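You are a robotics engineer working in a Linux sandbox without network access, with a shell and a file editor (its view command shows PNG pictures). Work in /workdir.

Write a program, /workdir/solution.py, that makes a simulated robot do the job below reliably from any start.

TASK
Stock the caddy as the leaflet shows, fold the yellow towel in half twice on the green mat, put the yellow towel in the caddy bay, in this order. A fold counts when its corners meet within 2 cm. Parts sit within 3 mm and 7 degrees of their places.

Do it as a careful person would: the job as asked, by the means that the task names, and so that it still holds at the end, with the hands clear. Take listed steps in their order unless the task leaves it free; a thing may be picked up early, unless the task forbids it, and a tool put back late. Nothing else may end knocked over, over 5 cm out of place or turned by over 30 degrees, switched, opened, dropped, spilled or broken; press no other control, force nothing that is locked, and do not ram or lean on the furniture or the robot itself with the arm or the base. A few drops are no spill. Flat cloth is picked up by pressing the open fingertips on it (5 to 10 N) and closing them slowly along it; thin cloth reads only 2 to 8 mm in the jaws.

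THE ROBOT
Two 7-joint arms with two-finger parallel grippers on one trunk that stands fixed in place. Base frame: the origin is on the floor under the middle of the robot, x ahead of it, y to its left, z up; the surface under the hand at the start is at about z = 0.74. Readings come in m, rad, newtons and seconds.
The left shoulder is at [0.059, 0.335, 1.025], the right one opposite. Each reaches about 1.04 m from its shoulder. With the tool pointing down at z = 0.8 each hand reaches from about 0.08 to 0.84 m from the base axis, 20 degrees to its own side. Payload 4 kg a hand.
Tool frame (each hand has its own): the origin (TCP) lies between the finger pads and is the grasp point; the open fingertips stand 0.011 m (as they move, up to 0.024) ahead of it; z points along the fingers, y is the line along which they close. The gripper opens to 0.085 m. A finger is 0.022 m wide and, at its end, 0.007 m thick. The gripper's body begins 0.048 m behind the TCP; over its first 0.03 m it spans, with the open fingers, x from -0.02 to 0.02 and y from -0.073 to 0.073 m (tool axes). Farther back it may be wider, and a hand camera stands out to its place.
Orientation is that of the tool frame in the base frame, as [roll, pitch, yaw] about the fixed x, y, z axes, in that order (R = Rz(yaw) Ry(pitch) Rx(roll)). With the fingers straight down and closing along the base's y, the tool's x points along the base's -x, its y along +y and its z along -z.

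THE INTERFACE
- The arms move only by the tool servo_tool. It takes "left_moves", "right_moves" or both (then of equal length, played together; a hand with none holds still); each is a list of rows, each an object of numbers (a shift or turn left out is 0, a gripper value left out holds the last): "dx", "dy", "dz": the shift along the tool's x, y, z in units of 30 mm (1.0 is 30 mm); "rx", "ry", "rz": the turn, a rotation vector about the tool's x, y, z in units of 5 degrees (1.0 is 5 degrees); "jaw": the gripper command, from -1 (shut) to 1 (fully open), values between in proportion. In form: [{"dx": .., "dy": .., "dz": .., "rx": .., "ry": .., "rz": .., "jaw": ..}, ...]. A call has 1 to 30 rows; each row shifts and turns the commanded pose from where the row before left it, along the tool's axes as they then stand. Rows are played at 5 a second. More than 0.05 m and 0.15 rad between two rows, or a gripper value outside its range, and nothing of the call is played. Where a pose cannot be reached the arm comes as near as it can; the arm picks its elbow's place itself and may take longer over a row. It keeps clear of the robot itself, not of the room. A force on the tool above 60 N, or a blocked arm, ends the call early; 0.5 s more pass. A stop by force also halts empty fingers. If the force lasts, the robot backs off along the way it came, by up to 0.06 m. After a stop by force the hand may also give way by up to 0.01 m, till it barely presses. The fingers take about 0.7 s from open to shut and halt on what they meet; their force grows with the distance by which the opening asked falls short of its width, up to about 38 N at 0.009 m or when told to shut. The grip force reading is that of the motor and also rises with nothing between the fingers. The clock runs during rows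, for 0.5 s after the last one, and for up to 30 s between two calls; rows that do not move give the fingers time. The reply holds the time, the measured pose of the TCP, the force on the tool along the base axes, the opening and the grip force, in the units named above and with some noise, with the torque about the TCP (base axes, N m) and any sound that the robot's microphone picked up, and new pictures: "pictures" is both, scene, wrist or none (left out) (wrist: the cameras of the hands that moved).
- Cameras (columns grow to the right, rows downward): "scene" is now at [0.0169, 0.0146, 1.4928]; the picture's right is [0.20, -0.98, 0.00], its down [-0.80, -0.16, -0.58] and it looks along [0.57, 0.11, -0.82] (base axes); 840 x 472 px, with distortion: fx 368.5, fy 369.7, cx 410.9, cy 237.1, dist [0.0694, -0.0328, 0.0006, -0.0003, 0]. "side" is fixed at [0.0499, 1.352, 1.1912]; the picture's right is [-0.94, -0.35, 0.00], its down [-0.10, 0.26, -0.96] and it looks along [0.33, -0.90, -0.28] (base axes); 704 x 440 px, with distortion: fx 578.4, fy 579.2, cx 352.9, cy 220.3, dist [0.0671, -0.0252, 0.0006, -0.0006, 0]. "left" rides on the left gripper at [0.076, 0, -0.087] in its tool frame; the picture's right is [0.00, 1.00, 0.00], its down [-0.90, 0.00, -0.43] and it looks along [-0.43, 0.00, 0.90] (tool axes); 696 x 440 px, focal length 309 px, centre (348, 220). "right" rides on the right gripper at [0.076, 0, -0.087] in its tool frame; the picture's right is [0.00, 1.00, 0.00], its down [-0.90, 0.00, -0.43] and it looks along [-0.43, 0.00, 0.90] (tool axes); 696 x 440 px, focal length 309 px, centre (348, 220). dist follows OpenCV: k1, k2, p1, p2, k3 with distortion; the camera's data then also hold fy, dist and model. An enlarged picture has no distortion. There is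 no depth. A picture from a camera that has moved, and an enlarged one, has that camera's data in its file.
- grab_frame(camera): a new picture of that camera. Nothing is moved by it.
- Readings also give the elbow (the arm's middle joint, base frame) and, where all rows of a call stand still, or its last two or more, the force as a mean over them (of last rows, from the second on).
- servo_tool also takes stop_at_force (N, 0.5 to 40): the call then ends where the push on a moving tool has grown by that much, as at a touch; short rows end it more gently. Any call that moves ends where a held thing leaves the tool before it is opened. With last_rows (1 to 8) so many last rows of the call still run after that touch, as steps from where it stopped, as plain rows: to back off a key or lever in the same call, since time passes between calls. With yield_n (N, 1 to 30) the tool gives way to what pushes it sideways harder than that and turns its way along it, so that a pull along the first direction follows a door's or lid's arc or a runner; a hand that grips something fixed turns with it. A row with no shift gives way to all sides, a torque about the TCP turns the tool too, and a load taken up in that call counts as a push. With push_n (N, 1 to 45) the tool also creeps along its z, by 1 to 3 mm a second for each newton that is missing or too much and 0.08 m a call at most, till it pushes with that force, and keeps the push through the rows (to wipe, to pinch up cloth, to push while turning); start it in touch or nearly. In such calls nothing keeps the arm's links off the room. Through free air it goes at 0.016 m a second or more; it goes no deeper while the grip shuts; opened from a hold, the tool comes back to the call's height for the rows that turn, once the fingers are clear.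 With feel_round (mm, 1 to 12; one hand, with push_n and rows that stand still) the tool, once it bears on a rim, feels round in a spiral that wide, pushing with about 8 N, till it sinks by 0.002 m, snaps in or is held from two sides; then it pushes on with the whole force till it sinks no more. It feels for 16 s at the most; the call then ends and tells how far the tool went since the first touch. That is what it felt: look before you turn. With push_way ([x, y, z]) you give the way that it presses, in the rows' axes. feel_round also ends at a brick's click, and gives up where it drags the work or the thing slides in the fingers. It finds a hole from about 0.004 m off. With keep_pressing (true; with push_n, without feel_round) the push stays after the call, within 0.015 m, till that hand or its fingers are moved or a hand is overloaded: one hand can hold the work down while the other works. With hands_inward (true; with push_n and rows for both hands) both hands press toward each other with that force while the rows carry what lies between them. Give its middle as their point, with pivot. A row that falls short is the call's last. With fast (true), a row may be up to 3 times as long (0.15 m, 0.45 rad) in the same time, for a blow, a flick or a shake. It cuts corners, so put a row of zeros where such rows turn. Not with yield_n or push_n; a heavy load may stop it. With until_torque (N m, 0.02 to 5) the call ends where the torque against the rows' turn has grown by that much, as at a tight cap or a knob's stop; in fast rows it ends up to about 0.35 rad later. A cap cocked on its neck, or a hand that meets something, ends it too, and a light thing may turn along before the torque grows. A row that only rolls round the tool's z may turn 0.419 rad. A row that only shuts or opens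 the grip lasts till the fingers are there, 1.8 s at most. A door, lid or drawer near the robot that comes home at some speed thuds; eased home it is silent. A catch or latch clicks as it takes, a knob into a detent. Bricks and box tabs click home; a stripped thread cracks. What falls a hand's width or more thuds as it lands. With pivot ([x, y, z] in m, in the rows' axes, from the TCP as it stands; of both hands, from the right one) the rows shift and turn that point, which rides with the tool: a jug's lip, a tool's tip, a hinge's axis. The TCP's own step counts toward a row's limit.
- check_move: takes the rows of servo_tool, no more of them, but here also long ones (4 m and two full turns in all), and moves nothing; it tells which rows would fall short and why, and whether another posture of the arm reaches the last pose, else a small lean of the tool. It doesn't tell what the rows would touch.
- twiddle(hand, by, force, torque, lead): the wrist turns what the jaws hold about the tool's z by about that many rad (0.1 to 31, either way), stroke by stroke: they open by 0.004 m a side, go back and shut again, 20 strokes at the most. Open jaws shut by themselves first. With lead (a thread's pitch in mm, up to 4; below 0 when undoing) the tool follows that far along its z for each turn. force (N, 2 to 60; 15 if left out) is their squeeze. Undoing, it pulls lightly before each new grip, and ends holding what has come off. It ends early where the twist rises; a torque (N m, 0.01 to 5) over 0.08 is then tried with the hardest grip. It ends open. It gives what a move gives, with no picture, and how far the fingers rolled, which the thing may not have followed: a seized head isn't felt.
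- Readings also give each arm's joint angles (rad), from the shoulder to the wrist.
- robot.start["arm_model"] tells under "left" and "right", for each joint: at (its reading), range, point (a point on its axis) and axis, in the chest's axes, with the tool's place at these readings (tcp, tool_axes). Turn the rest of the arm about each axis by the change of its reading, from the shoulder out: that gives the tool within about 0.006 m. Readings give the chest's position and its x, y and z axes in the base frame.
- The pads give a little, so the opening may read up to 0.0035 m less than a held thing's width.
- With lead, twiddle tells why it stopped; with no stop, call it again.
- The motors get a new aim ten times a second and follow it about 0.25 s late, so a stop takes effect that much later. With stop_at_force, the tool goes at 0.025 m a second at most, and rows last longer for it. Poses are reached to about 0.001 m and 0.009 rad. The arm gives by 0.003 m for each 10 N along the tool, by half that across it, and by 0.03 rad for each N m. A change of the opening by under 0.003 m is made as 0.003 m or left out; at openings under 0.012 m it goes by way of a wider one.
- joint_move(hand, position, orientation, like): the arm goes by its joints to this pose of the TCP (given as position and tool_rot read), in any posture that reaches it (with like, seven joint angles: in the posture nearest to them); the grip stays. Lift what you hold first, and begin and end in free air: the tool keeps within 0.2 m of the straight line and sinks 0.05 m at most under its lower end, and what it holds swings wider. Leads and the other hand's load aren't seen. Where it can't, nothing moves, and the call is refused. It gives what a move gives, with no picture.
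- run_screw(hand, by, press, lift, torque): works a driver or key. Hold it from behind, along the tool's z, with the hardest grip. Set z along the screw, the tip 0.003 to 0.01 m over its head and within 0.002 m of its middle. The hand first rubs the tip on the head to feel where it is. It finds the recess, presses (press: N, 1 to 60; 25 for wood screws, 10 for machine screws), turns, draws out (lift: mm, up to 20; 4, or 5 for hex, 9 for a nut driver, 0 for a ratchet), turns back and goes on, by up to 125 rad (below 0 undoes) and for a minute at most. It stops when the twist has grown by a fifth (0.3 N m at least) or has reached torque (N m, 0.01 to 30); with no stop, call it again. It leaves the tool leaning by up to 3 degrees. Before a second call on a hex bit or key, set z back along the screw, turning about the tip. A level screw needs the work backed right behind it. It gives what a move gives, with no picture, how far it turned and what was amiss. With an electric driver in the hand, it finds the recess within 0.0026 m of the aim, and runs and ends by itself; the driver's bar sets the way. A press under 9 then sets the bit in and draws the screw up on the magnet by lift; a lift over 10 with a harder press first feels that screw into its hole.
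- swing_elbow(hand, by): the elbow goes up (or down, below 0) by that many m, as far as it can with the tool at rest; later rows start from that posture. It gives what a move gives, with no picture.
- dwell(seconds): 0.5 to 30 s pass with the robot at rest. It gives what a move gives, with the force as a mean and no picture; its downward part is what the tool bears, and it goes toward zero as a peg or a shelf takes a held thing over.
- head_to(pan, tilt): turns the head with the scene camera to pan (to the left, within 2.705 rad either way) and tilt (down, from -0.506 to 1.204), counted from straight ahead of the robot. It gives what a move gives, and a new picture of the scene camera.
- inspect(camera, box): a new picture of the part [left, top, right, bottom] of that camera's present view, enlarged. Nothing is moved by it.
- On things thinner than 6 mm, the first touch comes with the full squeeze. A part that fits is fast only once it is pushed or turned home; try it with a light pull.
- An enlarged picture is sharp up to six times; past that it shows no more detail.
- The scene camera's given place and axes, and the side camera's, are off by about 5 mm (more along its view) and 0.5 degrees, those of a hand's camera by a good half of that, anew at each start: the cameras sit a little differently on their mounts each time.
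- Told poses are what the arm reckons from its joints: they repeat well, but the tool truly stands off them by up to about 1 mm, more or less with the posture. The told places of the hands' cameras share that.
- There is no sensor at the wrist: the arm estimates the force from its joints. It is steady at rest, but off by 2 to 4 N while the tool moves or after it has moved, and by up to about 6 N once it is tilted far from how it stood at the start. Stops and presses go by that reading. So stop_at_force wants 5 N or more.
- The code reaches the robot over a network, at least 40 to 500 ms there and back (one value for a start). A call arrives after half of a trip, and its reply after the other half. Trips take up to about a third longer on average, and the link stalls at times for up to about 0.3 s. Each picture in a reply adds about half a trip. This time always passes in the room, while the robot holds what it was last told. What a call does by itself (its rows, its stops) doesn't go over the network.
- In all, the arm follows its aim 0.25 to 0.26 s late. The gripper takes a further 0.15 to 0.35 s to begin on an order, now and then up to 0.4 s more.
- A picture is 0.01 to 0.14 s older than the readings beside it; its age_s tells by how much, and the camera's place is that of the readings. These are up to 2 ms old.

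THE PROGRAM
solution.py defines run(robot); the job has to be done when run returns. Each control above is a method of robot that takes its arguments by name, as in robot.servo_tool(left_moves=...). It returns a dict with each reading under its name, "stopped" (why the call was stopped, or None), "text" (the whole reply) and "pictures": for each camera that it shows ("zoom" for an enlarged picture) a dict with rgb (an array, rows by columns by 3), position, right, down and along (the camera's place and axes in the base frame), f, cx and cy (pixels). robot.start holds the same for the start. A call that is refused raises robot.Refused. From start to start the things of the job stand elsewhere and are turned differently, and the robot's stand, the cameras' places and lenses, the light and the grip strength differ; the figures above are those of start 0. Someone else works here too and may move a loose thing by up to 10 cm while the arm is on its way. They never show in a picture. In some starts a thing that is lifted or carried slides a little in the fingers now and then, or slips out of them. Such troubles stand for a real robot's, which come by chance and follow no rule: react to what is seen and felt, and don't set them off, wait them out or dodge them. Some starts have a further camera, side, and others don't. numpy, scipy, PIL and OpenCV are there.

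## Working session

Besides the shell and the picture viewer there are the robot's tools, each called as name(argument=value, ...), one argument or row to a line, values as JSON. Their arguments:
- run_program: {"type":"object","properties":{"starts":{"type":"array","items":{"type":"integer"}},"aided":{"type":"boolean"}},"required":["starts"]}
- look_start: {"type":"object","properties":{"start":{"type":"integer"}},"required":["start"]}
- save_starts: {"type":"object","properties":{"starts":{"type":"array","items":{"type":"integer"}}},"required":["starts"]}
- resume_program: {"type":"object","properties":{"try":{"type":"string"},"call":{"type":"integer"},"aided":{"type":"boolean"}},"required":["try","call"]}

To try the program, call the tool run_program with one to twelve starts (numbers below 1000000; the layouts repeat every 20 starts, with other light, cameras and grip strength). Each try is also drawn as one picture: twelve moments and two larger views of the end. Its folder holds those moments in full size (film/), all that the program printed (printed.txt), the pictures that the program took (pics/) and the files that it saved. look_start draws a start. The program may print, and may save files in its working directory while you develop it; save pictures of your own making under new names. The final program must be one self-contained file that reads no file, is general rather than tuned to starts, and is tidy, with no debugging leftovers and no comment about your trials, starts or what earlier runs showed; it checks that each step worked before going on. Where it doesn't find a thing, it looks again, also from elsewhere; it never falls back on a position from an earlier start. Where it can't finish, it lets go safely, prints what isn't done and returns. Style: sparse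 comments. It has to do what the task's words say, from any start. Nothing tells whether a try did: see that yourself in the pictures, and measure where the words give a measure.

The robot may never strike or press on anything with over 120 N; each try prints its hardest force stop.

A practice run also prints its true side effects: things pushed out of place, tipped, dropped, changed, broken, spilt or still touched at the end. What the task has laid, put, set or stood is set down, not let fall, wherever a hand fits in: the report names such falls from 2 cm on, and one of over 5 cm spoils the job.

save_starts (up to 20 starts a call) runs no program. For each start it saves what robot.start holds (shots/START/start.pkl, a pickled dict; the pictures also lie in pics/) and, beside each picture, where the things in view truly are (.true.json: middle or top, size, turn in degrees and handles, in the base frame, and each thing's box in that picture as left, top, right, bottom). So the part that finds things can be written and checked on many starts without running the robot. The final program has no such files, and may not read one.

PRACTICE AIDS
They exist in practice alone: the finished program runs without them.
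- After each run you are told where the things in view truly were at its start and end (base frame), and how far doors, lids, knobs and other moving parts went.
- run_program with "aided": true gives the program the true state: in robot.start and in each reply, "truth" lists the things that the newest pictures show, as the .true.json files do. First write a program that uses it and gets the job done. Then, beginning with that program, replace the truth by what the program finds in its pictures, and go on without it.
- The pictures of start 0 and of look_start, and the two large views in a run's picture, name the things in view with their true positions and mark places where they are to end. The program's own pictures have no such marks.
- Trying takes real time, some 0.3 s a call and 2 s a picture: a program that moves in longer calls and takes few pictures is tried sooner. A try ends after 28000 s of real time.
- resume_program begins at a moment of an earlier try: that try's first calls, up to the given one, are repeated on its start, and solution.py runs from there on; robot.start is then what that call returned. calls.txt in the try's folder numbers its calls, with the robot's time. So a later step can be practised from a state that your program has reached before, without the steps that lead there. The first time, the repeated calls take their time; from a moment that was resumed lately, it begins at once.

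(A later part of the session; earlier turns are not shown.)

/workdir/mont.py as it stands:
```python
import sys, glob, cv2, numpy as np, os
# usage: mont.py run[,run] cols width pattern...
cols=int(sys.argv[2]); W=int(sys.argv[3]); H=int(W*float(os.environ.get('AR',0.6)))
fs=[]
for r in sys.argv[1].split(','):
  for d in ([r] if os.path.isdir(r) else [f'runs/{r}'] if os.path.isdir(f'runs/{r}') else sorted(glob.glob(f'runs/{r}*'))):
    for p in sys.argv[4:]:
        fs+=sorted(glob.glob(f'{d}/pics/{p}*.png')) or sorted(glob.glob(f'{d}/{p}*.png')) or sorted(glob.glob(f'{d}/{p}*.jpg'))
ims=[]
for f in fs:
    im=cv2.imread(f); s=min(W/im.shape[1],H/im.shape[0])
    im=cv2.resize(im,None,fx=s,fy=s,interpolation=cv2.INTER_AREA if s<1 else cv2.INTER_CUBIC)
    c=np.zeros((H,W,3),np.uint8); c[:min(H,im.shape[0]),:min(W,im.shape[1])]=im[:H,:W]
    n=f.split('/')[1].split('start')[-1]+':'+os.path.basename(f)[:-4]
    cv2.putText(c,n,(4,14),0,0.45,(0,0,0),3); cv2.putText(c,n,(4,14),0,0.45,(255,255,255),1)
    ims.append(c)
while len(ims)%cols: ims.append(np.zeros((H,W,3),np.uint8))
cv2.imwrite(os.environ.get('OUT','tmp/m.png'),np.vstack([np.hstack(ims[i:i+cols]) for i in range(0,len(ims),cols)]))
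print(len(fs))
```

run_program(
  starts=[0,1,2,3,4,5,6,7,8,9,10,11],
  aided=true,
)

```text
start 0: the program ran to its end; ended at 371 s after 163 calls; force stops 0; side effects: none; picture: runs/055_start0/film.png
truly, at the start (base frame, m): mix oil bottle middle [0.643, -0.261, 0.789], turned -168.0 degrees; mix oil bottle middle [0.756, -0.239, 0.789], turned 22.0 degrees; fuel stabilizer bottle middle [0.402, -0.228, 0.796], turned 96.0 degrees; grease jar middle [0.553, -0.246, 0.769], turned -61.0 degrees; plug socket middle [0.409, -0.165, 0.771], turned -177.0 degrees; long spark plug middle [0.46, -0.182, 0.787], turned 0.0 degrees; long spark plug middle [0.46, -0.23, 0.787], turned 0.0 degrees; tire gauge middle [0.46, -0.278, 0.808], turned 0.0 degrees; yellow towel middle [0.635, 0.331, 0.764], its own corners [[0.618, 0.339, 0.743], [0.616, 0.234, 0.75], [0.602, 0.24, 0.759], [0.692, 0.39, 0.743]], 24% lying open; green mat top [0.6, 0.335, 0.742], turned -90.0 degrees; caddy bay top [0.519, -0.01, 0.744], turned -90.0 degrees; tractor caddy middle [0.575, -0.01, 0.757], turned -90.0 degrees
truly, at the end (base frame, m): mix oil bottle middle [0.643, -0.261, 0.789], turned -168.0 degrees; mix oil bottle middle [0.756, -0.239, 0.789], turned 22.0 degrees; fuel stabilizer bottle middle [0.402, -0.228, 0.796], turned 96.0 degrees; grease jar middle [0.553, -0.246, 0.769], turned -61.0 degrees; plug socket middle [0.409, -0.165, 0.771], turned -177.0 degrees; long spark plug middle [0.46, -0.182, 0.787], turned 0.0 degrees; long spark plug middle [0.46, -0.23, 0.787], turned 0.0 degrees; tire gauge middle [0.46, -0.278, 0.808], turned 0.0 degrees; yellow towel middle [0.599, 0.324, 0.745], its own corners [[0.745, 0.17, 0.748],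 [0.477, 0.19, 0.757], [0.46, 0.491, 0.749], [0.74, 0.464, 0.743]], 94% lying open; green mat top [0.6, 0.335, 0.742], turned -90.0 degrees; caddy bay top [0.519, -0.01, 0.744], turned -90.0 degrees; tractor caddy middle [0.575, -0.01, 0.757], turned -90.0 degrees; leaflet middle [0.94, -0.102, 0.873], turned -86.0 degrees

start 1: the program ran to its end; ended at 295 s after 138 calls; force stops 0; side effects: none; picture: runs/055_start1/film.png
truly, at the start (base frame, m): mix oil bottle middle [0.461, -0.372, 0.789], turned 104.0 degrees; mix oil bottle middle [0.66, -0.434, 0.789], turned -148.0 degrees; fuel stabilizer bottle middle [0.813, -0.373, 0.796], turned 88.0 degrees; grease jar middle [0.526, -0.448, 0.769], turned 173.0 degrees; plug socket middle [0.464, -0.263, 0.771], turned 51.0 degrees; long spark plug middle [0.51, -0.282, 0.787], turned 0.0 degrees; long spark plug middle [0.51, -0.33, 0.787], turned 0.0 degrees; tire gauge middle [0.51, -0.378, 0.808], turned 0.0 degrees; yellow towel middle [0.638, 0.208, 0.764], its own corners [[0.62, 0.221, 0.743], [0.601, 0.114, 0.764], [0.568, 0.138, 0.773], [0.711, 0.263, 0.743]], 24% lying open; green mat top [0.65, 0.235, 0.742], turned -90.0 degrees; caddy bay top [0.569, -0.11, 0.744], turned -90.0 degrees; tractor caddy middle [0.625, -0.11, 0.757], turned -90.0 degrees
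truly, at the end (base frame, m): mix oil bottle middle [0.461, -0.372, 0.789], turned 104.0 degrees; mix oil bottle middle [0.66, -0.434, 0.789], turned -148.0 degrees; fuel stabilizer bottle middle [0.813, -0.373, 0.796], turned 88.0 degrees; grease jar middle [0.526, -0.448, 0.769], turned 173.0 degrees; plug socket middle [0.464, -0.263, 0.771], turned 51.0 degrees; long spark plug middle [0.51, -0.282, 0.787], turned 0.0 degrees; long spark plug middle [0.51, -0.33, 0.787], turned 0.0 degrees; tire gauge middle [0.51, -0.378, 0.808], turned 0.0 degrees; yellow towel middle [0.571, -0.14, 0.756], its own corners [[0.651, -0.058, 0.745], [0.661, -0.16, 0.762], [0.643, -0.155, 0.745], [0.629, -0.058, 0.745]], 28% lying open; green mat top [0.65, 0.235, 0.742], turned -90.0 degrees; caddy bay top [0.569, -0.11, 0.744], turned -90.0 degrees; tractor caddy middle [0.625, -0.11, 0.757], turned -90.0 degrees; leaflet middle [0.983, -0.154, 0.873], turned -97.0 degrees

start 2: the program ran to its end; ended at 270 s after 131 calls; force stops 0; side effects: none; picture: runs/055_start2/film.png
truly, at the start (base frame, m): mix oil bottle middle [0.653, -0.395, 0.789], turned 4.0 degrees; mix oil bottle middle [0.807, -0.191, 0.789], turned 58.0 degrees; fuel stabilizer bottle middle [0.624, -0.325, 0.796], turned 168.0 degrees; grease jar middle [0.693, -0.293, 0.769], turned 135.0 degrees; plug socket middle [0.507, -0.323, 0.771], turned -20.0 degrees; long spark plug middle [0.46, -0.282, 0.787], turned 0.0 degrees; long spark plug middle [0.46, -0.33, 0.787], turned 0.0 degrees; tire gauge middle [0.46, -0.378, 0.808], turned 0.0 degrees; yellow towel middle [0.576, 0.245, 0.768], its own corners [[0.554, 0.264, 0.743], [0.529, 0.163, 0.757], [0.51, 0.177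, 0.762], [0.645, 0.297, 0.743]], 19% lying open; caddy bay top [0.519, -0.11, 0.744], turned -90.0 degrees; tractor caddy middle [0.575, -0.11, 0.757], turned -90.0 degrees
truly, at the end (base frame, m): mix oil bottle middle [0.653, -0.395, 0.789], turned 4.0 degrees; mix oil bottle middle [0.807, -0.191, 0.789], turned 58.0 degrees; fuel stabilizer bottle middle [0.624, -0.325, 0.796], turned 168.0 degrees; grease jar middle [0.693, -0.293, 0.769], turned 135.0 degrees; plug socket middle [0.507, -0.323, 0.771], turned -20.0 degrees; long spark plug middle [0.46, -0.282, 0.787], turned 0.0 degrees; long spark plug middle [0.46, -0.33, 0.787], turned 0.0 degrees; tire gauge middle [0.46, -0.378, 0.808], turned 0.0 degrees; yellow towel middle [0.513, -0.105, 0.748], its own corners [[0.589, -0.026, 0.745], [0.586, -0.036, 0.748], [0.576, -0.03, 0.766], [0.557, -0.037, 0.748]], 26% lying open; green mat top [0.6, 0.235, 0.742], turned -90.0 degrees; caddy bay top [0.519, -0.11, 0.744], turned -90.0 degrees; tractor caddy middle [0.575, -0.11, 0.757], turned -90.0 degrees; leaflet middle [0.95, -0.163, 0.873], turned -88.0 degrees

start 3: the program ran to its end; ended at 278 s after 133 calls; force stops 0; side effects: none; picture: runs/055_start3/film.png
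truly, at the start (base frame, m): mix oil bottle middle [0.481, -0.371, 0.789], turned 1.0 degrees; mix oil bottle middle [0.593, -0.341, 0.789], turned -35.0 degrees; fuel stabilizer bottle middle [0.368, -0.379, 0.796], turned -148.0 degrees; grease jar middle [0.669, -0.241, 0.769], turned -125.0 degrees; plug socket middle [0.524, -0.264, 0.771], turned 54.0 degrees; long spark plug middle [0.36, -0.232, 0.787], turned 0.0 degrees; long spark plug middle [0.36, -0.28, 0.787], turned 0.0 degrees; tire gauge middle [0.36, -0.328, 0.808], turned 0.0 degrees; yellow towel middle [0.514, 0.246, 0.762], its own corners [[0.49, 0.266, 0.743], [0.498, 0.161, 0.782], [0.457, 0.155, 0.785], [0.597, 0.281, 0.743]], 25% lying open; green mat top [0.5, 0.285, 0.742], turned -90.0 degrees; caddy bay top [0.419, -0.06, 0.744], turned -90.0 degrees; tractor caddy middle [0.475, -0.06, 0.757], turned -90.0 degrees
truly, at the end (base frame, m): mix oil bottle middle [0.481, -0.371, 0.789], turned 1.0 degrees; mix oil bottle middle [0.593, -0.341, 0.789], turned -35.0 degrees; fuel stabilizer bottle middle [0.368, -0.379, 0.796], turned -148.0 degrees; grease jar middle [0.669, -0.241, 0.769], turned -125.0 degrees; plug socket middle [0.524, -0.264, 0.771], turned 54.0 degrees; long spark plug middle [0.36, -0.232, 0.787], turned 0.0 degrees; long spark plug middle [0.36, -0.28, 0.787], turned 0.0 degrees; tire gauge middle [0.36, -0.328, 0.808], turned 0.0 degrees; yellow towel middle [0.411, -0.061, 0.751], its own corners [[0.498, -0.009, 0.746], [0.48, 0.017, 0.745], [0.483, 0.018, 0.752], [0.447, -0.005, 0.745]], 27% lying open; green mat top [0.5, 0.285, 0.742], turned -90.0 degrees; caddy bay top [0.418, -0.06, 0.744], turned -90.0 degrees; tractor caddy middle [0.475,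 -0.06, 0.757], turned -90.0 degrees; leaflet middle [0.847, -0.141, 0.873], turned -88.0 degrees

start 4: the program ran to its end; ended at 378 s after 178 calls; force stops 0; side effects: none; picture: runs/055_start4/film.png
truly, at the start (base frame, m): mix oil bottle middle [0.617, -0.389, 0.789], turned 90.0 degrees; mix oil bottle middle [0.659, -0.239, 0.789], turned -87.0 degrees; fuel stabilizer bottle middle [0.513, -0.258, 0.796], turned -172.0 degrees; grease jar middle [0.514, -0.319, 0.769], turned -75.0 degrees; plug socket middle [0.605, -0.235, 0.771], turned 163.0 degrees; long spark plug middle [0.41, -0.232, 0.787], turned 0.0 degrees; long spark plug middle [0.41, -0.28, 0.787], turned 0.0 degrees; tire gauge middle [0.41, -0.328, 0.808], turned 0.0 degrees; yellow towel middle [0.576, 0.344, 0.768], its own corners [[0.552, 0.361, 0.743], [0.539, 0.26, 0.747], [0.533, 0.268, 0.769], [0.636, 0.412, 0.743]], 20% lying open; green mat top [0.55, 0.285, 0.742], turned -90.0 degrees; caddy bay top [0.469, -0.06, 0.744], turned -90.0 degrees; tractor caddy middle [0.525, -0.06, 0.757], turned -90.0 degrees; leaflet middle [0.866, -0.181, 0.873], turned -94.0 degrees
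truly, at the end (base frame, m): mix oil bottle middle [0.617, -0.389, 0.789], turned 90.0 degrees; mix oil bottle middle [0.659, -0.239, 0.789], turned -87.0 degrees; fuel stabilizer bottle middle [0.513, -0.258, 0.796], turned -172.0 degrees; grease jar middle [0.514, -0.319, 0.769], turned -75.0 degrees; plug socket middle [0.605, -0.235, 0.771], turned 163.0 degrees; long spark plug middle [0.41, -0.232, 0.787], turned 0.0 degrees; long spark plug middle [0.41, -0.28, 0.787], turned 0.0 degrees; tire gauge middle [0.41, -0.328, 0.808], turned 0.0 degrees; yellow towel middle [0.563, 0.268, 0.746], its own corners [[0.651, 0.417, 0.744], [0.685, 0.137, 0.763], [0.414, 0.115, 0.746], [0.42, 0.392, 0.753]], 81% lying open; green mat top [0.55, 0.285, 0.742], turned -90.0 degrees; caddy bay top [0.469, -0.06, 0.744], turned -90.0 degrees; tractor caddy middle [0.525, -0.06, 0.757], turned -90.0 degrees; leaflet middle [0.866, -0.181, 0.873], turned -94.0 degrees

start 5: the program ran to its end; ended at 361 s after 167 calls; force stops 0; side effects: none; picture: runs/055_start5/film.png
truly, at the start (base frame, m): mix oil bottle middle [0.64, -0.379, 0.789], turned -80.0 degrees; mix oil bottle middle [0.653, -0.511, 0.789], turned 44.0 degrees; fuel stabilizer bottle middle [0.559, -0.399, 0.796], turned 6.0 degrees; grease jar middle [0.352, -0.54, 0.769], turned -150.0 degrees; plug socket middle [0.421, -0.457, 0.771], turned 124.0 degrees; long spark plug middle [0.36, -0.382, 0.787], turned 0.0 degrees; long spark plug middle [0.36, -0.43, 0.787], turned 0.0 degrees; tire gauge middle [0.36, -0.478, 0.808], turned 0.0 degrees; yellow towel middle [0.468, 0.172, 0.764], its own corners [[0.45, 0.198, 0.743], [0.419, 0.077, 0.778], [0.403, 0.109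, 0.769], [0.565, 0.206, 0.743]], 26% lying open; green mat top [0.5, 0.135, 0.742], turned -90.0 degrees; caddy bay top [0.419, -0.21, 0.744], turned -90.0 degrees; tractor caddy middle [0.475, -0.21, 0.757], turned -90.0 degrees
truly, at the end (base frame, m): mix oil bottle middle [0.64, -0.379, 0.789], turned -80.0 degrees; mix oil bottle middle [0.653, -0.511, 0.789], turned 44.0 degrees; fuel stabilizer bottle middle [0.559, -0.399, 0.796], turned 6.0 degrees; grease jar middle [0.352, -0.54, 0.769], turned -150.0 degrees; plug socket middle [0.421, -0.457, 0.771], turned 124.0 degrees; long spark plug middle [0.36, -0.382, 0.787], turned 0.0 degrees; long spark plug middle [0.36, -0.43, 0.787], turned 0.0 degrees; tire gauge middle [0.36, -0.478, 0.808], turned 0.0 degrees; yellow towel middle [0.417, -0.212, 0.75], its own corners [[0.473, -0.137, 0.754], [0.476, -0.148, 0.747], [0.48, -0.131, 0.747], [0.459, -0.147, 0.779]], 26% lying open; green mat top [0.5, 0.135, 0.742], turned -90.0 degrees; caddy bay top [0.419, -0.21, 0.744], turned -90.0 degrees; tractor caddy middle [0.475, -0.21, 0.757], turned -90.0 degrees; leaflet middle [0.844, -0.212, 0.873], turned -91.0 degrees

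start 6: the program ran to its end; ended at 222 s after 104 calls; force stops 0; side effects: none; picture: runs/055_start6/film.png
truly, at the start (base frame, m): mix oil bottle middle [0.484, -0.225, 0.789], turned 4.0 degrees; mix oil bottle middle [0.43, -0.312, 0.789], turned -73.0 degrees; fuel stabilizer bottle middle [0.51, -0.312, 0.796], turned -76.0 degrees; grease jar middle [0.656, -0.226, 0.769], turned 61.0 degrees; plug socket middle [0.626, -0.304, 0.771], turned 137.0 degrees; long spark plug middle [0.36, -0.232, 0.787], turned 0.0 degrees; long spark plug middle [0.36, -0.28, 0.787], turned 0.0 degrees; tire gauge middle [0.36, -0.328, 0.808], turned 0.0 degrees; yellow towel middle [0.538, 0.258, 0.764], its own corners [[0.508, 0.277, 0.743], [0.517, 0.155, 0.777], [0.472, 0.218, 0.779], [0.624, 0.315, 0.743]], 24% lying open; green mat top [0.5, 0.285, 0.742], turned -90.0 degrees; caddy bay top [0.419, -0.06, 0.744], turned -90.0 degrees; tractor caddy middle [0.475, -0.06, 0.757], turned -90.0 degrees
truly, at the end (base frame, m): mix oil bottle middle [0.484, -0.225, 0.789], turned 4.0 degrees; mix oil bottle middle [0.43, -0.312, 0.789], turned -73.0 degrees; fuel stabilizer bottle middle [0.51, -0.312, 0.796], turned -76.0 degrees; grease jar middle [0.656, -0.226, 0.769], turned 61.0 degrees; plug socket middle [0.626, -0.304, 0.771], turned 137.0 degrees; long spark plug middle [0.36, -0.232, 0.787], turned 0.0 degrees; long spark plug middle [0.36, -0.28, 0.787], turned 0.0 degrees; tire gauge middle [0.36, -0.328, 0.808], turned 0.0 degrees; yellow towel middle [0.414, -0.06, 0.749], its own corners [[0.487, 0.015, 0.75], [0.494, 0.01, 0.752], [0.479, 0.019, 0.753], [0.446, 0.002, 0.745]], 26% lying open; green mat top [0.5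, 0.285, 0.742], turned -90.0 degrees; caddy bay top [0.419, -0.06, 0.744], turned -90.0 degrees; tractor caddy middle [0.475, -0.06, 0.757], turned -90.0 degrees; leaflet middle [0.829, -0.175, 0.873], turned -82.0 degrees

start 7: the program ran to its end; ended at 272 s after 134 calls; force stops 0; side effects: none; picture: runs/055_start7/film.png
truly, at the start (base frame, m): mix oil bottle middle [0.442, -0.335, 0.789], turned -63.0 degrees; mix oil bottle middle [0.577, -0.186, 0.789], turned -117.0 degrees; fuel stabilizer bottle middle [0.526, -0.339, 0.796], turned -91.0 degrees; grease jar middle [0.51, -0.231, 0.769], turned -170.0 degrees; plug socket middle [0.308, -0.17, 0.771], turned 0.0 degrees; long spark plug middle [0.36, -0.182, 0.787], turned 0.0 degrees; long spark plug middle [0.36, -0.23, 0.787], turned 0.0 degrees; tire gauge middle [0.36, -0.278, 0.808], turned 0.0 degrees; yellow towel middle [0.529, 0.277, 0.76], its own corners [[0.533, 0.291, 0.743], [0.453, 0.226, 0.746], [0.455, 0.21, 0.757], [0.662, 0.313, 0.744]], 28% lying open; green mat top [0.5, 0.335, 0.742], turned -90.0 degrees; caddy bay top [0.419, -0.01, 0.744], turned -90.0 degrees; tractor caddy middle [0.475, -0.01, 0.757], turned -90.0 degrees; leaflet middle [0.828, -0.079, 0.873], turned -98.0 degrees
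truly, at the end (base frame, m): mix oil bottle middle [0.442, -0.335, 0.789], turned -63.0 degrees; mix oil bottle middle [0.577, -0.186, 0.789], turned -117.0 degrees; fuel stabilizer bottle middle [0.526, -0.339, 0.796], turned -91.0 degrees; grease jar middle [0.51, -0.231, 0.769], turned -170.0 degrees; plug socket middle [0.308, -0.17, 0.771], turned 0.0 degrees; long spark plug middle [0.36, -0.182, 0.787], turned 0.0 degrees; long spark plug middle [0.36, -0.23, 0.787], turned 0.0 degrees; tire gauge middle [0.36, -0.278, 0.808], turned 0.0 degrees; yellow towel middle [0.412, 0.002, 0.749], its own corners [[0.481, 0.086, 0.752], [0.477, 0.083, 0.745], [0.463, 0.085, 0.745], [0.454, 0.079, 0.759]], 26% lying open; green mat top [0.5, 0.335, 0.742], turned -90.0 degrees; caddy bay top [0.419, -0.01, 0.744], turned -90.0 degrees; tractor caddy middle [0.475, -0.01, 0.757], turned -90.0 degrees; leaflet middle [0.828, -0.079, 0.873], turned -98.0 degrees

start 8: the program ran to its end; ended at 406 s after 178 calls; force stops 0; side effects: none; picture: runs/055_start8/film.png
truly, at the start (base frame, m): mix oil bottle middle [0.571, -0.223, 0.789], turned -146.0 degrees; mix oil bottle middle [0.35, -0.217, 0.789], turned -45.0 degrees; fuel stabilizer bottle middle [0.486, -0.24, 0.796], turned 133.0 degrees; grease jar middle [0.667, -0.335, 0.769], turned 144.0 degrees; plug socket middle [0.485, -0.39, 0.771], turned 5.0 degrees; long spark plug middle [0.41, -0.232, 0.787], turned 0.0 degrees; long spark plug middle [0.41, -0.28, 0.787], turned 0.0 degrees; tire gauge middle [0.41, -0.328, 0.808], turned 0.0 degrees; yellow towel middle [0.613, 0.236, 0.763], its own corners [[0.589, 0.254, 0.743], [0.564, 0.139, 0.768], [0.552, 0.18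, 0.773], [0.699, 0.285, 0.743]], 24% lying open; green mat top [0.55, 0.285, 0.742], turned -90.0 degrees; caddy bay top [0.469, -0.06, 0.744], turned -90.0 degrees; tractor caddy middle [0.525, -0.06, 0.757], turned -90.0 degrees
truly, at the end (base frame, m): mix oil bottle middle [0.571, -0.223, 0.789], turned -146.0 degrees; mix oil bottle middle [0.35, -0.217, 0.789], turned -45.0 degrees; fuel stabilizer bottle middle [0.486, -0.24, 0.796], turned 133.0 degrees; grease jar middle [0.667, -0.335, 0.769], turned 144.0 degrees; plug socket middle [0.485, -0.39, 0.771], turned 5.0 degrees; long spark plug middle [0.41, -0.232, 0.787], turned 0.0 degrees; long spark plug middle [0.41, -0.28, 0.787], turned 0.0 degrees; tire gauge middle [0.41, -0.328, 0.808], turned 0.0 degrees; yellow towel middle [0.573, 0.271, 0.745], its own corners [[0.435, 0.101, 0.743], [0.711, 0.126, 0.743], [0.676, 0.41, 0.743], [0.435, 0.429, 0.743]], 87% lying open; green mat top [0.55, 0.285, 0.742], turned -90.0 degrees; caddy bay top [0.469, -0.06, 0.744], turned -90.0 degrees; tractor caddy middle [0.525, -0.06, 0.757], turned -90.0 degrees; leaflet middle [0.894, -0.124, 0.873], turned -91.0 degrees

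start 9: the program ran to its end; ended at 444 s after 204 calls; force stops 0; side effects: none; picture: runs/055_start9/film.png
truly, at the start (base frame, m): mix oil bottle middle [0.531, -0.394, 0.789], turned 168.0 degrees; mix oil bottle middle [0.428, -0.384, 0.789], turned -172.0 degrees; fuel stabilizer bottle middle [0.61, -0.5, 0.796], turned 11.0 degrees; grease jar middle [0.677, -0.365, 0.769], turned -105.0 degrees; plug socket middle [0.35, -0.535, 0.771], turned -89.0 degrees; long spark plug middle [0.36, -0.382, 0.787], turned 0.0 degrees; long spark plug middle [0.36, -0.43, 0.787], turned 0.0 degrees; tire gauge middle [0.36, -0.478, 0.808], turned 0.0 degrees; yellow towel middle [0.54, 0.152, 0.762], its own corners [[0.523, 0.165, 0.743], [0.498, 0.055, 0.775], [0.495, 0.051, 0.782], [0.634, 0.211, 0.743]], 27% lying open; green mat top [0.5, 0.135, 0.742], turned -90.0 degrees; caddy bay top [0.419, -0.21, 0.744], turned -90.0 degrees; tractor caddy middle [0.475, -0.21, 0.757], turned -90.0 degrees
truly, at the end (base frame, m): mix oil bottle middle [0.531, -0.394, 0.789], turned 168.0 degrees; mix oil bottle middle [0.428, -0.384, 0.789], turned -172.0 degrees; fuel stabilizer bottle middle [0.61, -0.5, 0.796], turned 11.0 degrees; grease jar middle [0.677, -0.365, 0.769], turned -105.0 degrees; plug socket middle [0.35, -0.535, 0.771], turned -89.0 degrees; long spark plug middle [0.36, -0.382, 0.787], turned 0.0 degrees; long spark plug middle [0.36, -0.43, 0.787], turned 0.0 degrees; tire gauge middle [0.36, -0.478, 0.808], turned 0.0 degrees; yellow towel middle [0.432, -0.245, 0.76], its own corners [[0.504, -0.296, 0.756], [0.457, -0.126, 0.747], [0.503, -0.163, 0.757], [0.446, -0.241, 0.745]], 27% lying open; green mat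 top [0.5, 0.135, 0.742], turned -90.0 degrees; caddy bay top [0.419, -0.21, 0.744], turned -90.0 degrees; tractor caddy middle [0.475, -0.21, 0.757], turned -90.0 degrees; leaflet middle [0.83, -0.299, 0.873], turned -93.0 degrees

start 10: the program ran to its end; ended at 282 s after 134 calls; force stops 0; side effects: none; picture: runs/055_start10/film.png
truly, at the start (base frame, m): mix oil bottle middle [0.46, -0.238, 0.789], turned -170.0 degrees; mix oil bottle middle [0.539, -0.357, 0.789], turned 48.0 degrees; fuel stabilizer bottle middle [0.474, -0.36, 0.796], turned -10.0 degrees; grease jar middle [0.371, -0.373, 0.769], turned 135.0 degrees; plug socket middle [0.271, -0.398, 0.771], turned -79.0 degrees; long spark plug middle [0.31, -0.232, 0.787], turned 0.0 degrees; long spark plug middle [0.31, -0.28, 0.787], turned 0.0 degrees; tire gauge middle [0.31, -0.328, 0.808], turned 0.0 degrees; yellow towel middle [0.5, 0.298, 0.766], its own corners [[0.487, 0.302, 0.743], [0.51, 0.2, 0.781], [0.452, 0.229, 0.75], [0.556, 0.335, 0.743]], 20% lying open; green mat top [0.45, 0.285, 0.742], turned -90.0 degrees; caddy bay top [0.369, -0.06, 0.744], turned -90.0 degrees; tractor caddy middle [0.425, -0.06, 0.757], turned -90.0 degrees; leaflet middle [0.789, -0.165, 0.873], turned -93.0 degrees
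truly, at the end (base frame, m): mix oil bottle middle [0.46, -0.238, 0.789], turned -170.0 degrees; mix oil bottle middle [0.539, -0.357, 0.789], turned 48.0 degrees; fuel stabilizer bottle middle [0.474, -0.36, 0.796], turned -10.0 degrees; grease jar middle [0.371, -0.373, 0.769], turned 135.0 degrees; plug socket middle [0.271, -0.398, 0.771], turned -79.0 degrees; long spark plug middle [0.31, -0.232, 0.787], turned 0.0 degrees; long spark plug middle [0.31, -0.28, 0.787], turned 0.0 degrees; tire gauge middle [0.31, -0.328, 0.808], turned 0.0 degrees; yellow towel middle [0.364, -0.055, 0.748], its own corners [[0.43, 0.028, 0.75], [0.42, 0.02, 0.745], [0.431, 0.026, 0.748], [0.436, 0.023, 0.748]], 26% lying open; green mat top [0.45, 0.285, 0.742], turned -90.0 degrees; caddy bay top [0.369, -0.06, 0.744], turned -90.0 degrees; tractor caddy middle [0.425, -0.06, 0.757], turned -90.0 degrees; leaflet middle [0.789, -0.165, 0.873], turned -93.0 degrees

start 11: the program ran to its end; ended at 410 s after 199 calls; force stops 0; side effects: none; picture: runs/055_start11/film.png
truly, at the start (base frame, m): mix oil bottle middle [0.43, -0.413, 0.789], turned -91.0 degrees; mix oil bottle middle [0.627, -0.289, 0.789], turned 109.0 degrees; fuel stabilizer bottle middle [0.312, -0.324, 0.796], turned -90.0 degrees; grease jar middle [0.463, -0.35, 0.769], turned -178.0 degrees; plug socket middle [0.561, -0.346, 0.771], turned -46.0 degrees; long spark plug middle [0.36, -0.282, 0.787], turned 0.0 degrees; long spark plug middle [0.36, -0.33, 0.787], turned 0.0 degrees; tire gauge middle [0.36, -0.378, 0.808], turned 0.0 degrees; yellow towel middle [0.484, 0.249, 0.763], its own corners [[0.473, 0.273, 0.743], [0.4, 0.192, 0.754], [0.422, 0.182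, 0.775], [0.602, 0.299, 0.743]], 26% lying open; green mat top [0.5, 0.235, 0.742], turned -90.0 degrees; caddy bay top [0.419, -0.11, 0.744], turned -90.0 degrees; leaflet middle [0.799, -0.227, 0.873], turned -92.0 degrees; tractor caddy middle [0.475, -0.11, 0.757], turned -90.0 degrees
truly, at the end (base frame, m): mix oil bottle middle [0.43, -0.413, 0.789], turned -91.0 degrees; mix oil bottle middle [0.627, -0.289, 0.789], turned 109.0 degrees; fuel stabilizer bottle middle [0.312, -0.324, 0.796], turned -90.0 degrees; grease jar middle [0.463, -0.35, 0.769], turned -178.0 degrees; plug socket middle [0.561, -0.346, 0.771], turned -46.0 degrees; long spark plug middle [0.36, -0.282, 0.787], turned 0.0 degrees; long spark plug middle [0.36, -0.33, 0.787], turned 0.0 degrees; tire gauge middle [0.36, -0.378, 0.808], turned 0.0 degrees; yellow towel middle [0.462, 0.182, 0.746], its own corners [[0.526, 0.257, 0.765], [0.504, 0.246, 0.745], [0.532, 0.258, 0.749], [0.529, 0.261, 0.753]], 25% lying open; green mat top [0.5, 0.235, 0.742], turned -90.0 degrees; caddy bay top [0.419, -0.11, 0.744], turned -90.0 degrees; tractor caddy middle [0.475, -0.11, 0.757], turned -90.0 degrees; leaflet middle [0.799, -0.227, 0.873], turned -92.0 degrees
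```

```bash
cd /workdir && for s in 1 2 3 5 6 7 10; do echo "#### $s"; grep -E "^===|gaps|pinched|LOST|UNFIN|NO TIP|centre " runs/055_start$s/log.txt | sed -e 's/own_corners//' | cut -c1-190 | awk '/^===/{last=$0; buf=$0; next} {buf=buf"\n"$0} /gaps fold1/{p=1} {if(p){print buf; buf=""}}' | grep -v '^$' | sed -e 's/^   //' ; done | cut -c1-170
```

```text
#### 1
=== 4 177.3 folds 0 area 0.98 box [301, 327] short [4, 8, 3, 1] stray 9 0.93 [[512, 398, 743], [790, 367, 757], [770, 65, 749], [480, 76, 755]]
centre left moved [11, 0] edge 289
centre right moved [3, 0] edge 299
pinched [0.0024, 0.0024]
gaps fold1 [((1, 0), [-26, 22, 7]), ((2, 3), [-2, 5, 16])]
gaps rolled [((1, 0), [-18, 23, 9]), ((2, 3), [8, 3, 16])]
=== 5 221.0 folds 1 area 0.52 box [157, 329] short [10, 9, 1, 1] stray 14 0.5 [[769, 273, 752], [751, 250, 743], [453, 205, 743], [458, 198, 759]]
centre left moved [0, -27] edge 336
centre right moved [0, 7] edge 329
pinched [0.004, 0.0024]
gaps fold2 max 14 [(3, [0, 0, 1]), (2, [-6, 4, 3]), (1, [-4, -9, 4]), (0, [-3, -2, 15])]
=== 6 256.6 folds 2 area 0.27 box [160, 170] short [8, 7, 9, 4] stray 7 0.26 [[629, 249, 757], [630, 242, 746], [632, 255, 745], [626, 251, 743]]
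pinched [0.0104, 0.0028]
gaps bay [((0, 3), [22, 0, 0]), ((2, 1), [-18, -5, 17])]
gaps end [((0, 3), [-22, 0, 0]), ((2, 1), [18, -5, 17])]
#### 2
=== 4 158.0 folds 0 area 1.01 box [301, 325] short [3, 5, 3, 3] stray 5 0.96 [[733, 63, 743], [745, 343, 745], [427, 358, 748], [430, 62, 743]]
centre left moved [5, 1] edge 323
centre right moved [2, -1] edge 322
pinched [0.0024, 0.0019]
gaps fold1 [((1, 2), [-1, 7, 18]), ((0, 3), [2, 15, 0])]
gaps rolled [((1, 2), [6, 9, 14]), ((3, 0), [-8, -10, 1])]
=== 5 196.2 folds 1 area 0.53 box [170, 310] short [9, 7, 0, 1] stray 7 0.51 [[408, 203, 747], [693, 275, 743], [703, 271, 757], [420, 198, 746]]
centre left moved [2, -24] edge 310
centre right moved [2, 0] edge 302
pinched [0.0035, 0.0024]
gaps fold2 max 34 [(0, [0, 0, 1]), (1, [6, 1, 2]), (3, [30, -16, 3]), (2, [9, -3, 21])]
=== 6 234.2 folds 2 area 0.27 box [161, 170] short [6, 10, 5, 4] stray 7 0.26 [[584, 243, 743], [578, 244, 744], [575, 240, 763], [554, 227, 745]]
pinched [0.0035, 0.0029]
gaps bay max 34 [(0, [0, 0, 3]), (1, [3, -10, 6]), (3, [32, -11, 6]), (2, [13, -4, 24])]
gaps end max 34 [(0, [0, 0, 3]), (1, [-3, -10, 6]), (3, [-32, -11, 6]), (2, [-13, -4, 24])]
#### 3
=== 4 165.4 folds 0 area 0.96 box [298, 328] short [4, 9, 2, 3] stray 11 0.92 [[607, 138, 748], [649, 420, 767], [340, 435, 754], [338, 151, 755]]
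centre left moved [8, 0] edge 340
centre right moved [18, 1] edge 298
pinched [0.0019, 0.0019]
gaps fold1 [((1, 2), [3, 7, 10]), ((0, 3), [1, 12, 13])]
gaps rolled [((1, 2), [10, 8, 10]), ((0, 3), [11, 13, 15])]
=== 5 202.6 folds 1 area 0.53 box [169, 305] short [13, 5, 2, 1] stray 9 0.51 [[367, 262, 743], [651, 331, 743], [661, 323, 753], [382, 254, 758]]
centre left moved [0, -25] edge 304
centre right moved [3, 2] edge 300
pinched [0.0032, 0.0019]
gaps fold2 max 31 [(0, [0, 0, 1]), (3, [18, 5, 1]), (1, [25, 19, 3]), (2, [11, 10, 11])]
=== 6 238.0 folds 2 area 0.28 box [161, 179] short [7, 6, 10, 16] stray 11 0.27 [[539, 281, 743], [514, 300, 745], [528, 291, 753], [521, 286, 743]]
pinched [0.004, 0.0029]
gaps bay max 51 [(1, [0, 0, 3]), (3, [33, -22, 3]), (0, [-18, -26, 4]), (2, [-3, 1, 10])]
gaps end max 51 [(1, [0, 0, 3]), (3, [-33, -22, 3]), (0, [18, -26, 4]), (2, [3, 1, 10])]
#### 5
=== 6 240.0 folds 0 area 1.01 box [301, 329] short [1, 10, 3, 11] stray 7 0.97 [[637, 266, 753], [634, -12, 743], [327, -47, 743], [327, 240, 759]]
centre left moved [2, 0] edge 329
centre right moved [2, 1] edge 323
pinched [0.0023, 0.0023]
gaps fold1 [((0, 3), [9, -16, 20]), ((1, 2), [-20, -17, 1])]
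gaps rolled [((0, 3), [19, -14, 19]), ((1, 2), [-8, -16, 0])]
=== 7 280.8 folds 1 area 0.53 box [168, 306] short [5, 8, 3, 1] stray 8 0.51 [[656, 191, 743], [383, 106, 750], [365, 110, 750], [647, 169, 762]]
centre left moved [-2, -25] edge 303
centre right moved [-2, 2] edge 300
pinched [0.0035, 0.002]
gaps fold2 max 33 [(2, [0, 0, 1]), (1, [11, -13, 3]), (0, [-7, 7, 5]), (3, [8, -7, 31])]
=== 8 321.7 folds 2 area 0.27 box [160, 167] short [11, 3, 15, 0] stray 11 0.25 [[529, 160, 747], [511, 140, 745], [522, 153, 743], [514, 146, 773]]
pinched [0.0035, 0.0023]
gaps bay max 41 [(1, [0, 0, 5]), (2, [-4, 17, 5]), (0, [3, 11, 12]), (3, [17, 1, 37])]
gaps end max 41 [(1, [0, 0, 5]), (2, [4, 17, 5]), (0, [-3, 11, 12]), (3, [-17, 1, 37])]
#### 6
=== 2 96.5 folds 0 area 1.04 box [303, 330] short [4, 7, 11, 9] stray 9 0.98 [[632, 130, 754], [655, 414, 743], [338, 432, 743], [325, 135, 747]]
centre left moved [3, 1] edge 327
centre right moved [2, 3] edge 327
pinched [0.0028, 0.0024]
gaps fold1 [((1, 2), [-1, 2, 1]), ((0, 3), [-2, 1, 9])]
gaps rolled [((1, 2), [7, 6, 2]), ((0, 3), [3, 4, 9])]
=== 3 143.4 folds 1 area 0.54 box [172, 308] short [11, 8, 2, 3] stray 8 0.52 [[354, 268, 743], [640, 340, 743], [647, 335, 745], [359, 266, 752]]
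centre left moved [2, -25] edge 305
centre right moved [0, 2] edge 298
pinched [0.0044, 0.0024]
gaps fold2 max 13 [(3, [0, 0, 1]), (0, [-7, 4, 4]), (1, [-11, 4, 6]), (2, [-9, 6, 9])]
=== 4 182.9 folds 2 area 0.27 box [156, 171] short [7, 5, 8, 5] stray 6 0.26 [[527, 306, 746], [531, 306, 748], [529, 308, 751], [520, 302, 743]]
pinched [0.0044, 0.0036]
gaps bay max 49 [(3, [0, 0, 3]), (0, [-41, 13, 8]), (1, [-48, 8, 10]), (2, [-33, 17, 11])]
gaps end max 49 [(3, [0, 0, 3]), (0, [41, 13, 8]), (1, [48, 8, 10]), (2, [33, 17, 11])]
#### 7
=== 4 159.2 folds 0 area 0.96 box [301, 321] short [15, 7, 8, 1] stray 12 0.91 [[606, 457, 751], [636, 172, 755], [327, 179, 743], [347, 468, 748]]
centre left moved [16, 1] edge 308
centre right moved [12, -2] edge 314
pinched [0.0023, 0.0023]
gaps fold1 [((0, 3), [8, -6, 6]), ((1, 2), [-7, -6, 2])]
gaps rolled [((0, 3), [17, -5, 7]), ((1, 2), [3, -6, 0])]
=== 5 196.7 folds 1 area 0.53 box [171, 303] short [7, 11, 1, 1] stray 8 0.51 [[647, 399, 743], [369, 321, 749], [364, 317, 749], [646, 381, 750]]
centre left moved [-1, -25] edge 299
centre right moved [-2, 3] edge 298
pinched [0.0044, 0.0023]
gaps fold2 max 18 [(1, [0, 0, 1]), (2, [7, 1, 1]), (0, [-7, 3, 5]), (3, [3, -10, 13])]
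=== 6 231.9 folds 2 area 0.28 box [156, 171] short [5, 4, 4, 3] stray 3 0.27 [[531, 364, 747], [524, 361, 743], [517, 362, 743], [521, 351, 755]]
pinched [0.0087, 0.0032]
gaps bay max 29 [(1, [0, 0, 3]), (2, [14, 2, 3]), (0, [-4, 3, 10]), (3, [23, -4, 17])]
gaps end max 29 [(1, [0, 0, 3]), (2, [-14, 2, 3]), (0, [4, 3, 10]), (3, [-23, -4, 17])]
#### 10
=== 4 164.6 folds 0 area 1.03 box [304, 330] short [5, 5, 9, 4] stray 10 0.98 [[309, 416, 743], [325, 125, 755], [637, 136, 756], [627, 424, 746]]
centre left moved [7, -1] edge 315
centre right moved [3, 1] edge 327
pinched [0.0023, 0.0023]
gaps fold1 [((3, 0), [-1, 3, 1]), ((2, 1), [0, 9, 12])]
gaps rolled [((3, 0), [8, 4, 2]), ((2, 1), [12, 10, 15])]
=== 5 207.5 folds 1 area 0.54 box [170, 308] short [8, 6, 1, 2] stray 6 0.52 [[602, 342, 745], [324, 258, 758], [311, 267, 743], [596, 349, 743]]
centre left moved [-3, -26] edge 308
centre right moved [0, 2] edge 301
pinched [0.004, 0.0029]
gaps fold2 max 16 [(1, [0, 0, 1]), (3, [-15, 5, 2]), (2, [-8, 6, 3]), (0, [-13, 2, 5])]
=== 6 243.7 folds 2 area 0.28 box [158, 174] short [6, 6, 4, 1] stray 4 0.26 [[529, 310, 747], [516, 308, 743], [524, 314, 745], [531, 313, 744]]
pinched [0.0049, 0.0043]
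gaps bay max 17 [(1, [0, 0, 3]), (2, [-11, 6, 6]), (3, [-16, 3, 6]), (0, [-10, 8, 8])]
gaps end max 17 [(1, [0, 0, 3]), (2, [11, 6, 6]), (3, [16, 3, 6]), (0, [10, 8, 8])]
```

```bash
cd /workdir && AR=1 python3 mont.py 055_start0,055_start4,055_start8 11 180 it0 it10 && for s in 0 4 8; do echo "#### $s"; grep -E "^===|pinched|LOST|UNFIN|NO TIP|NOT" runs/055_start$s/log.txt | sed -e 's/ folds / f/; s/ \[\[.*//' | tr '\n' ' ' | sed 's/===/\n/g' | cut -c1-150; done
```

```text
33
#### 0

 0 35.5 f0 area 0.26 box [143, 217] short [46, 31, 18, 3] stray 28 0.24    pinched [0.0023] 
 1 68.1 f0 area 0.59 box [257, 320] short [39, 17, 21, 2] stray 47 0.57    pinched [0.0023, 0.0] 
 2 91.3 f0 area 0.62 box [263, 310] short [49, 20, 11, 2] stray 27 0.58    pinched [0.0023] 
 3 122.4 f0 area 0.43 box [175, 315] short [16, 89, 19, 14] stray 57 0.4    pinched [0.0023, 0.0084] 
 4 163.0 f0 area 0.85 box [274, 334] short [2, 10, 4, 44] stray 27 0.81    pinched [0.0032, 0.0023] 
 5 202.5 f0 area 0.94 box [294, 331] short [22, 9, 7, 2] stray 28 0.91    pinched [0.0, 0.0023] 
 6 225.7 f0 area 0.91 box [286, 324] short [24, 2, 8, 3] stray 24 0.88    pinched [0.0023, 0.002] 
 7 267.4 f0 area 0.98 box [298, 345] short [1, 24, 7, 6] stray 27 0.94 NO TIP 
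 8 277.0 f0 area 0.98 box [299, 344] short [1, 25, 10, 7] stray 27 0.94 NO TIP 
 9 286.6 f0 area 0.98 box [298, 345] short [1, 24, 9, 6] stray 27 0.94    pinched [0.0023, 0.0029] 
 10 326.0 f0 area 0.98 box [300, 332] short [24, 9, 3, 1] stray 27 0.94    pinched [0.002, 0.0023] UNFINISHED the towel is not folded 
#### 4

 0 31.9 f0 area 0.22 box [129, 195] short [19, 3, 42, 18] stray 19 0.2    pinched [0.0065] 
 1 59.8 f0 area 0.33 box [175, 262] short [5, 20, 16, 23] stray 15 0.33    pinched [0.0017, 0.0027] 
 2 97.8 f0 area 0.80 box [270, 297] short [5, 10, 6, 9] stray 14 0.77    pinched [0.0017, 0.0017] 
 3 134.4 f0 area 0.93 box [299, 315] short [2, 13, 4, 3] stray 9 0.89    pinched [0.0044, 0.0065] 
 4 168.8 f0 area 0.91 box [301, 311] short [9, 7, 9, 3] stray 14 0.88    pinched [0.0027, 0.0] 
 5 190.6 f0 area 0.91 box [295, 312] short [2, 16, 6, 8] stray 12 0.87    pinched [0.0027, 0.0014] 
 6 227.2 f0 area 0.88 box [300, 304] short [6, 4, 3, 10] stray 24 0.84    pinched [0.0088, 0.0003] 
 7 251.1 f0 area 0.89 box [293, 307] short [6, 11, 9, 14] stray 15 0.85    pinched [0.0027, 0.0] 
 8 275.9 f0 area 0.87 box [298, 303] short [6, 5, 9, 14] stray 9 0.84    pinched [0.002, 0.0024] 
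 9 314.3 f0 area 0.85 box [285, 298] short [6, 13, 8, 7] stray 12 0.82    pinched [0.0, 0.002] 
 10 337.4 f0 area 0.84 box [282, 300] short [7, 13, 1, 8] stray 13 0.81    pinched [0.0027, 0.0024] UNFINISHED the towel is not folded 
#### 8

 0 34.2 f0 area 0.26 box [144, 231] short [20, 1, 51, 13] stray 25 0.24    pinched [0.0036] 
 1 63.9 f0 area 0.31 box [155, 254] short [21, 35, 35, 13] stray 23 0.29    pinched [0.0039] 
 2 94.7 f0 area 0.37 box [152, 365] short [14, 69, 15, 2] stray 32 0.34    pinched [0.0033] 
 3 125.3 f0 area 0.36 box [157, 357] short [9, 62, 21, 2] stray 25 0.33    pinched [0.0045, 0.0027] 
 4 165.5 f0 area 0.73 box [262, 329] short [11, 5, 19, 1] stray 25 0.69    pinched [0.0039, 0.0015] 
 5 201.3 f0 area 0.83 box [274, 331] short [2, 7, 7, 2] stray 5 0.78    pinched [0.0027, 0.0021] 
 6 237.6 f0 area 0.86 box [271, 328] short [13, 5, 3, 4] stray 9 0.82    pinched [0.0024, 0.0024] 
 7 275.5 f0 area 0.95 box [290, 329] short [10, 6, 2, 0] stray 17 0.89    pinched [0.0, 0.0024] 
 8 300.6 f0 area 0.90 box [276, 325] short [13, 1, 4, 1] stray 14 0.84    pinched [0.0045, 0.0027] 
 9 339.7 f0 area 0.93 box [288, 327] short [9, 5, 1, 1] stray 13 0.88    pinched [0.0, 0.0027] 
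 10 363.2 f0 area 0.91 box [274, 328] short [10, 2, 1, 5] stray 12 0.85    pinched [0.0033, 0.0027] UNFINISHED the towel is not folded 
```

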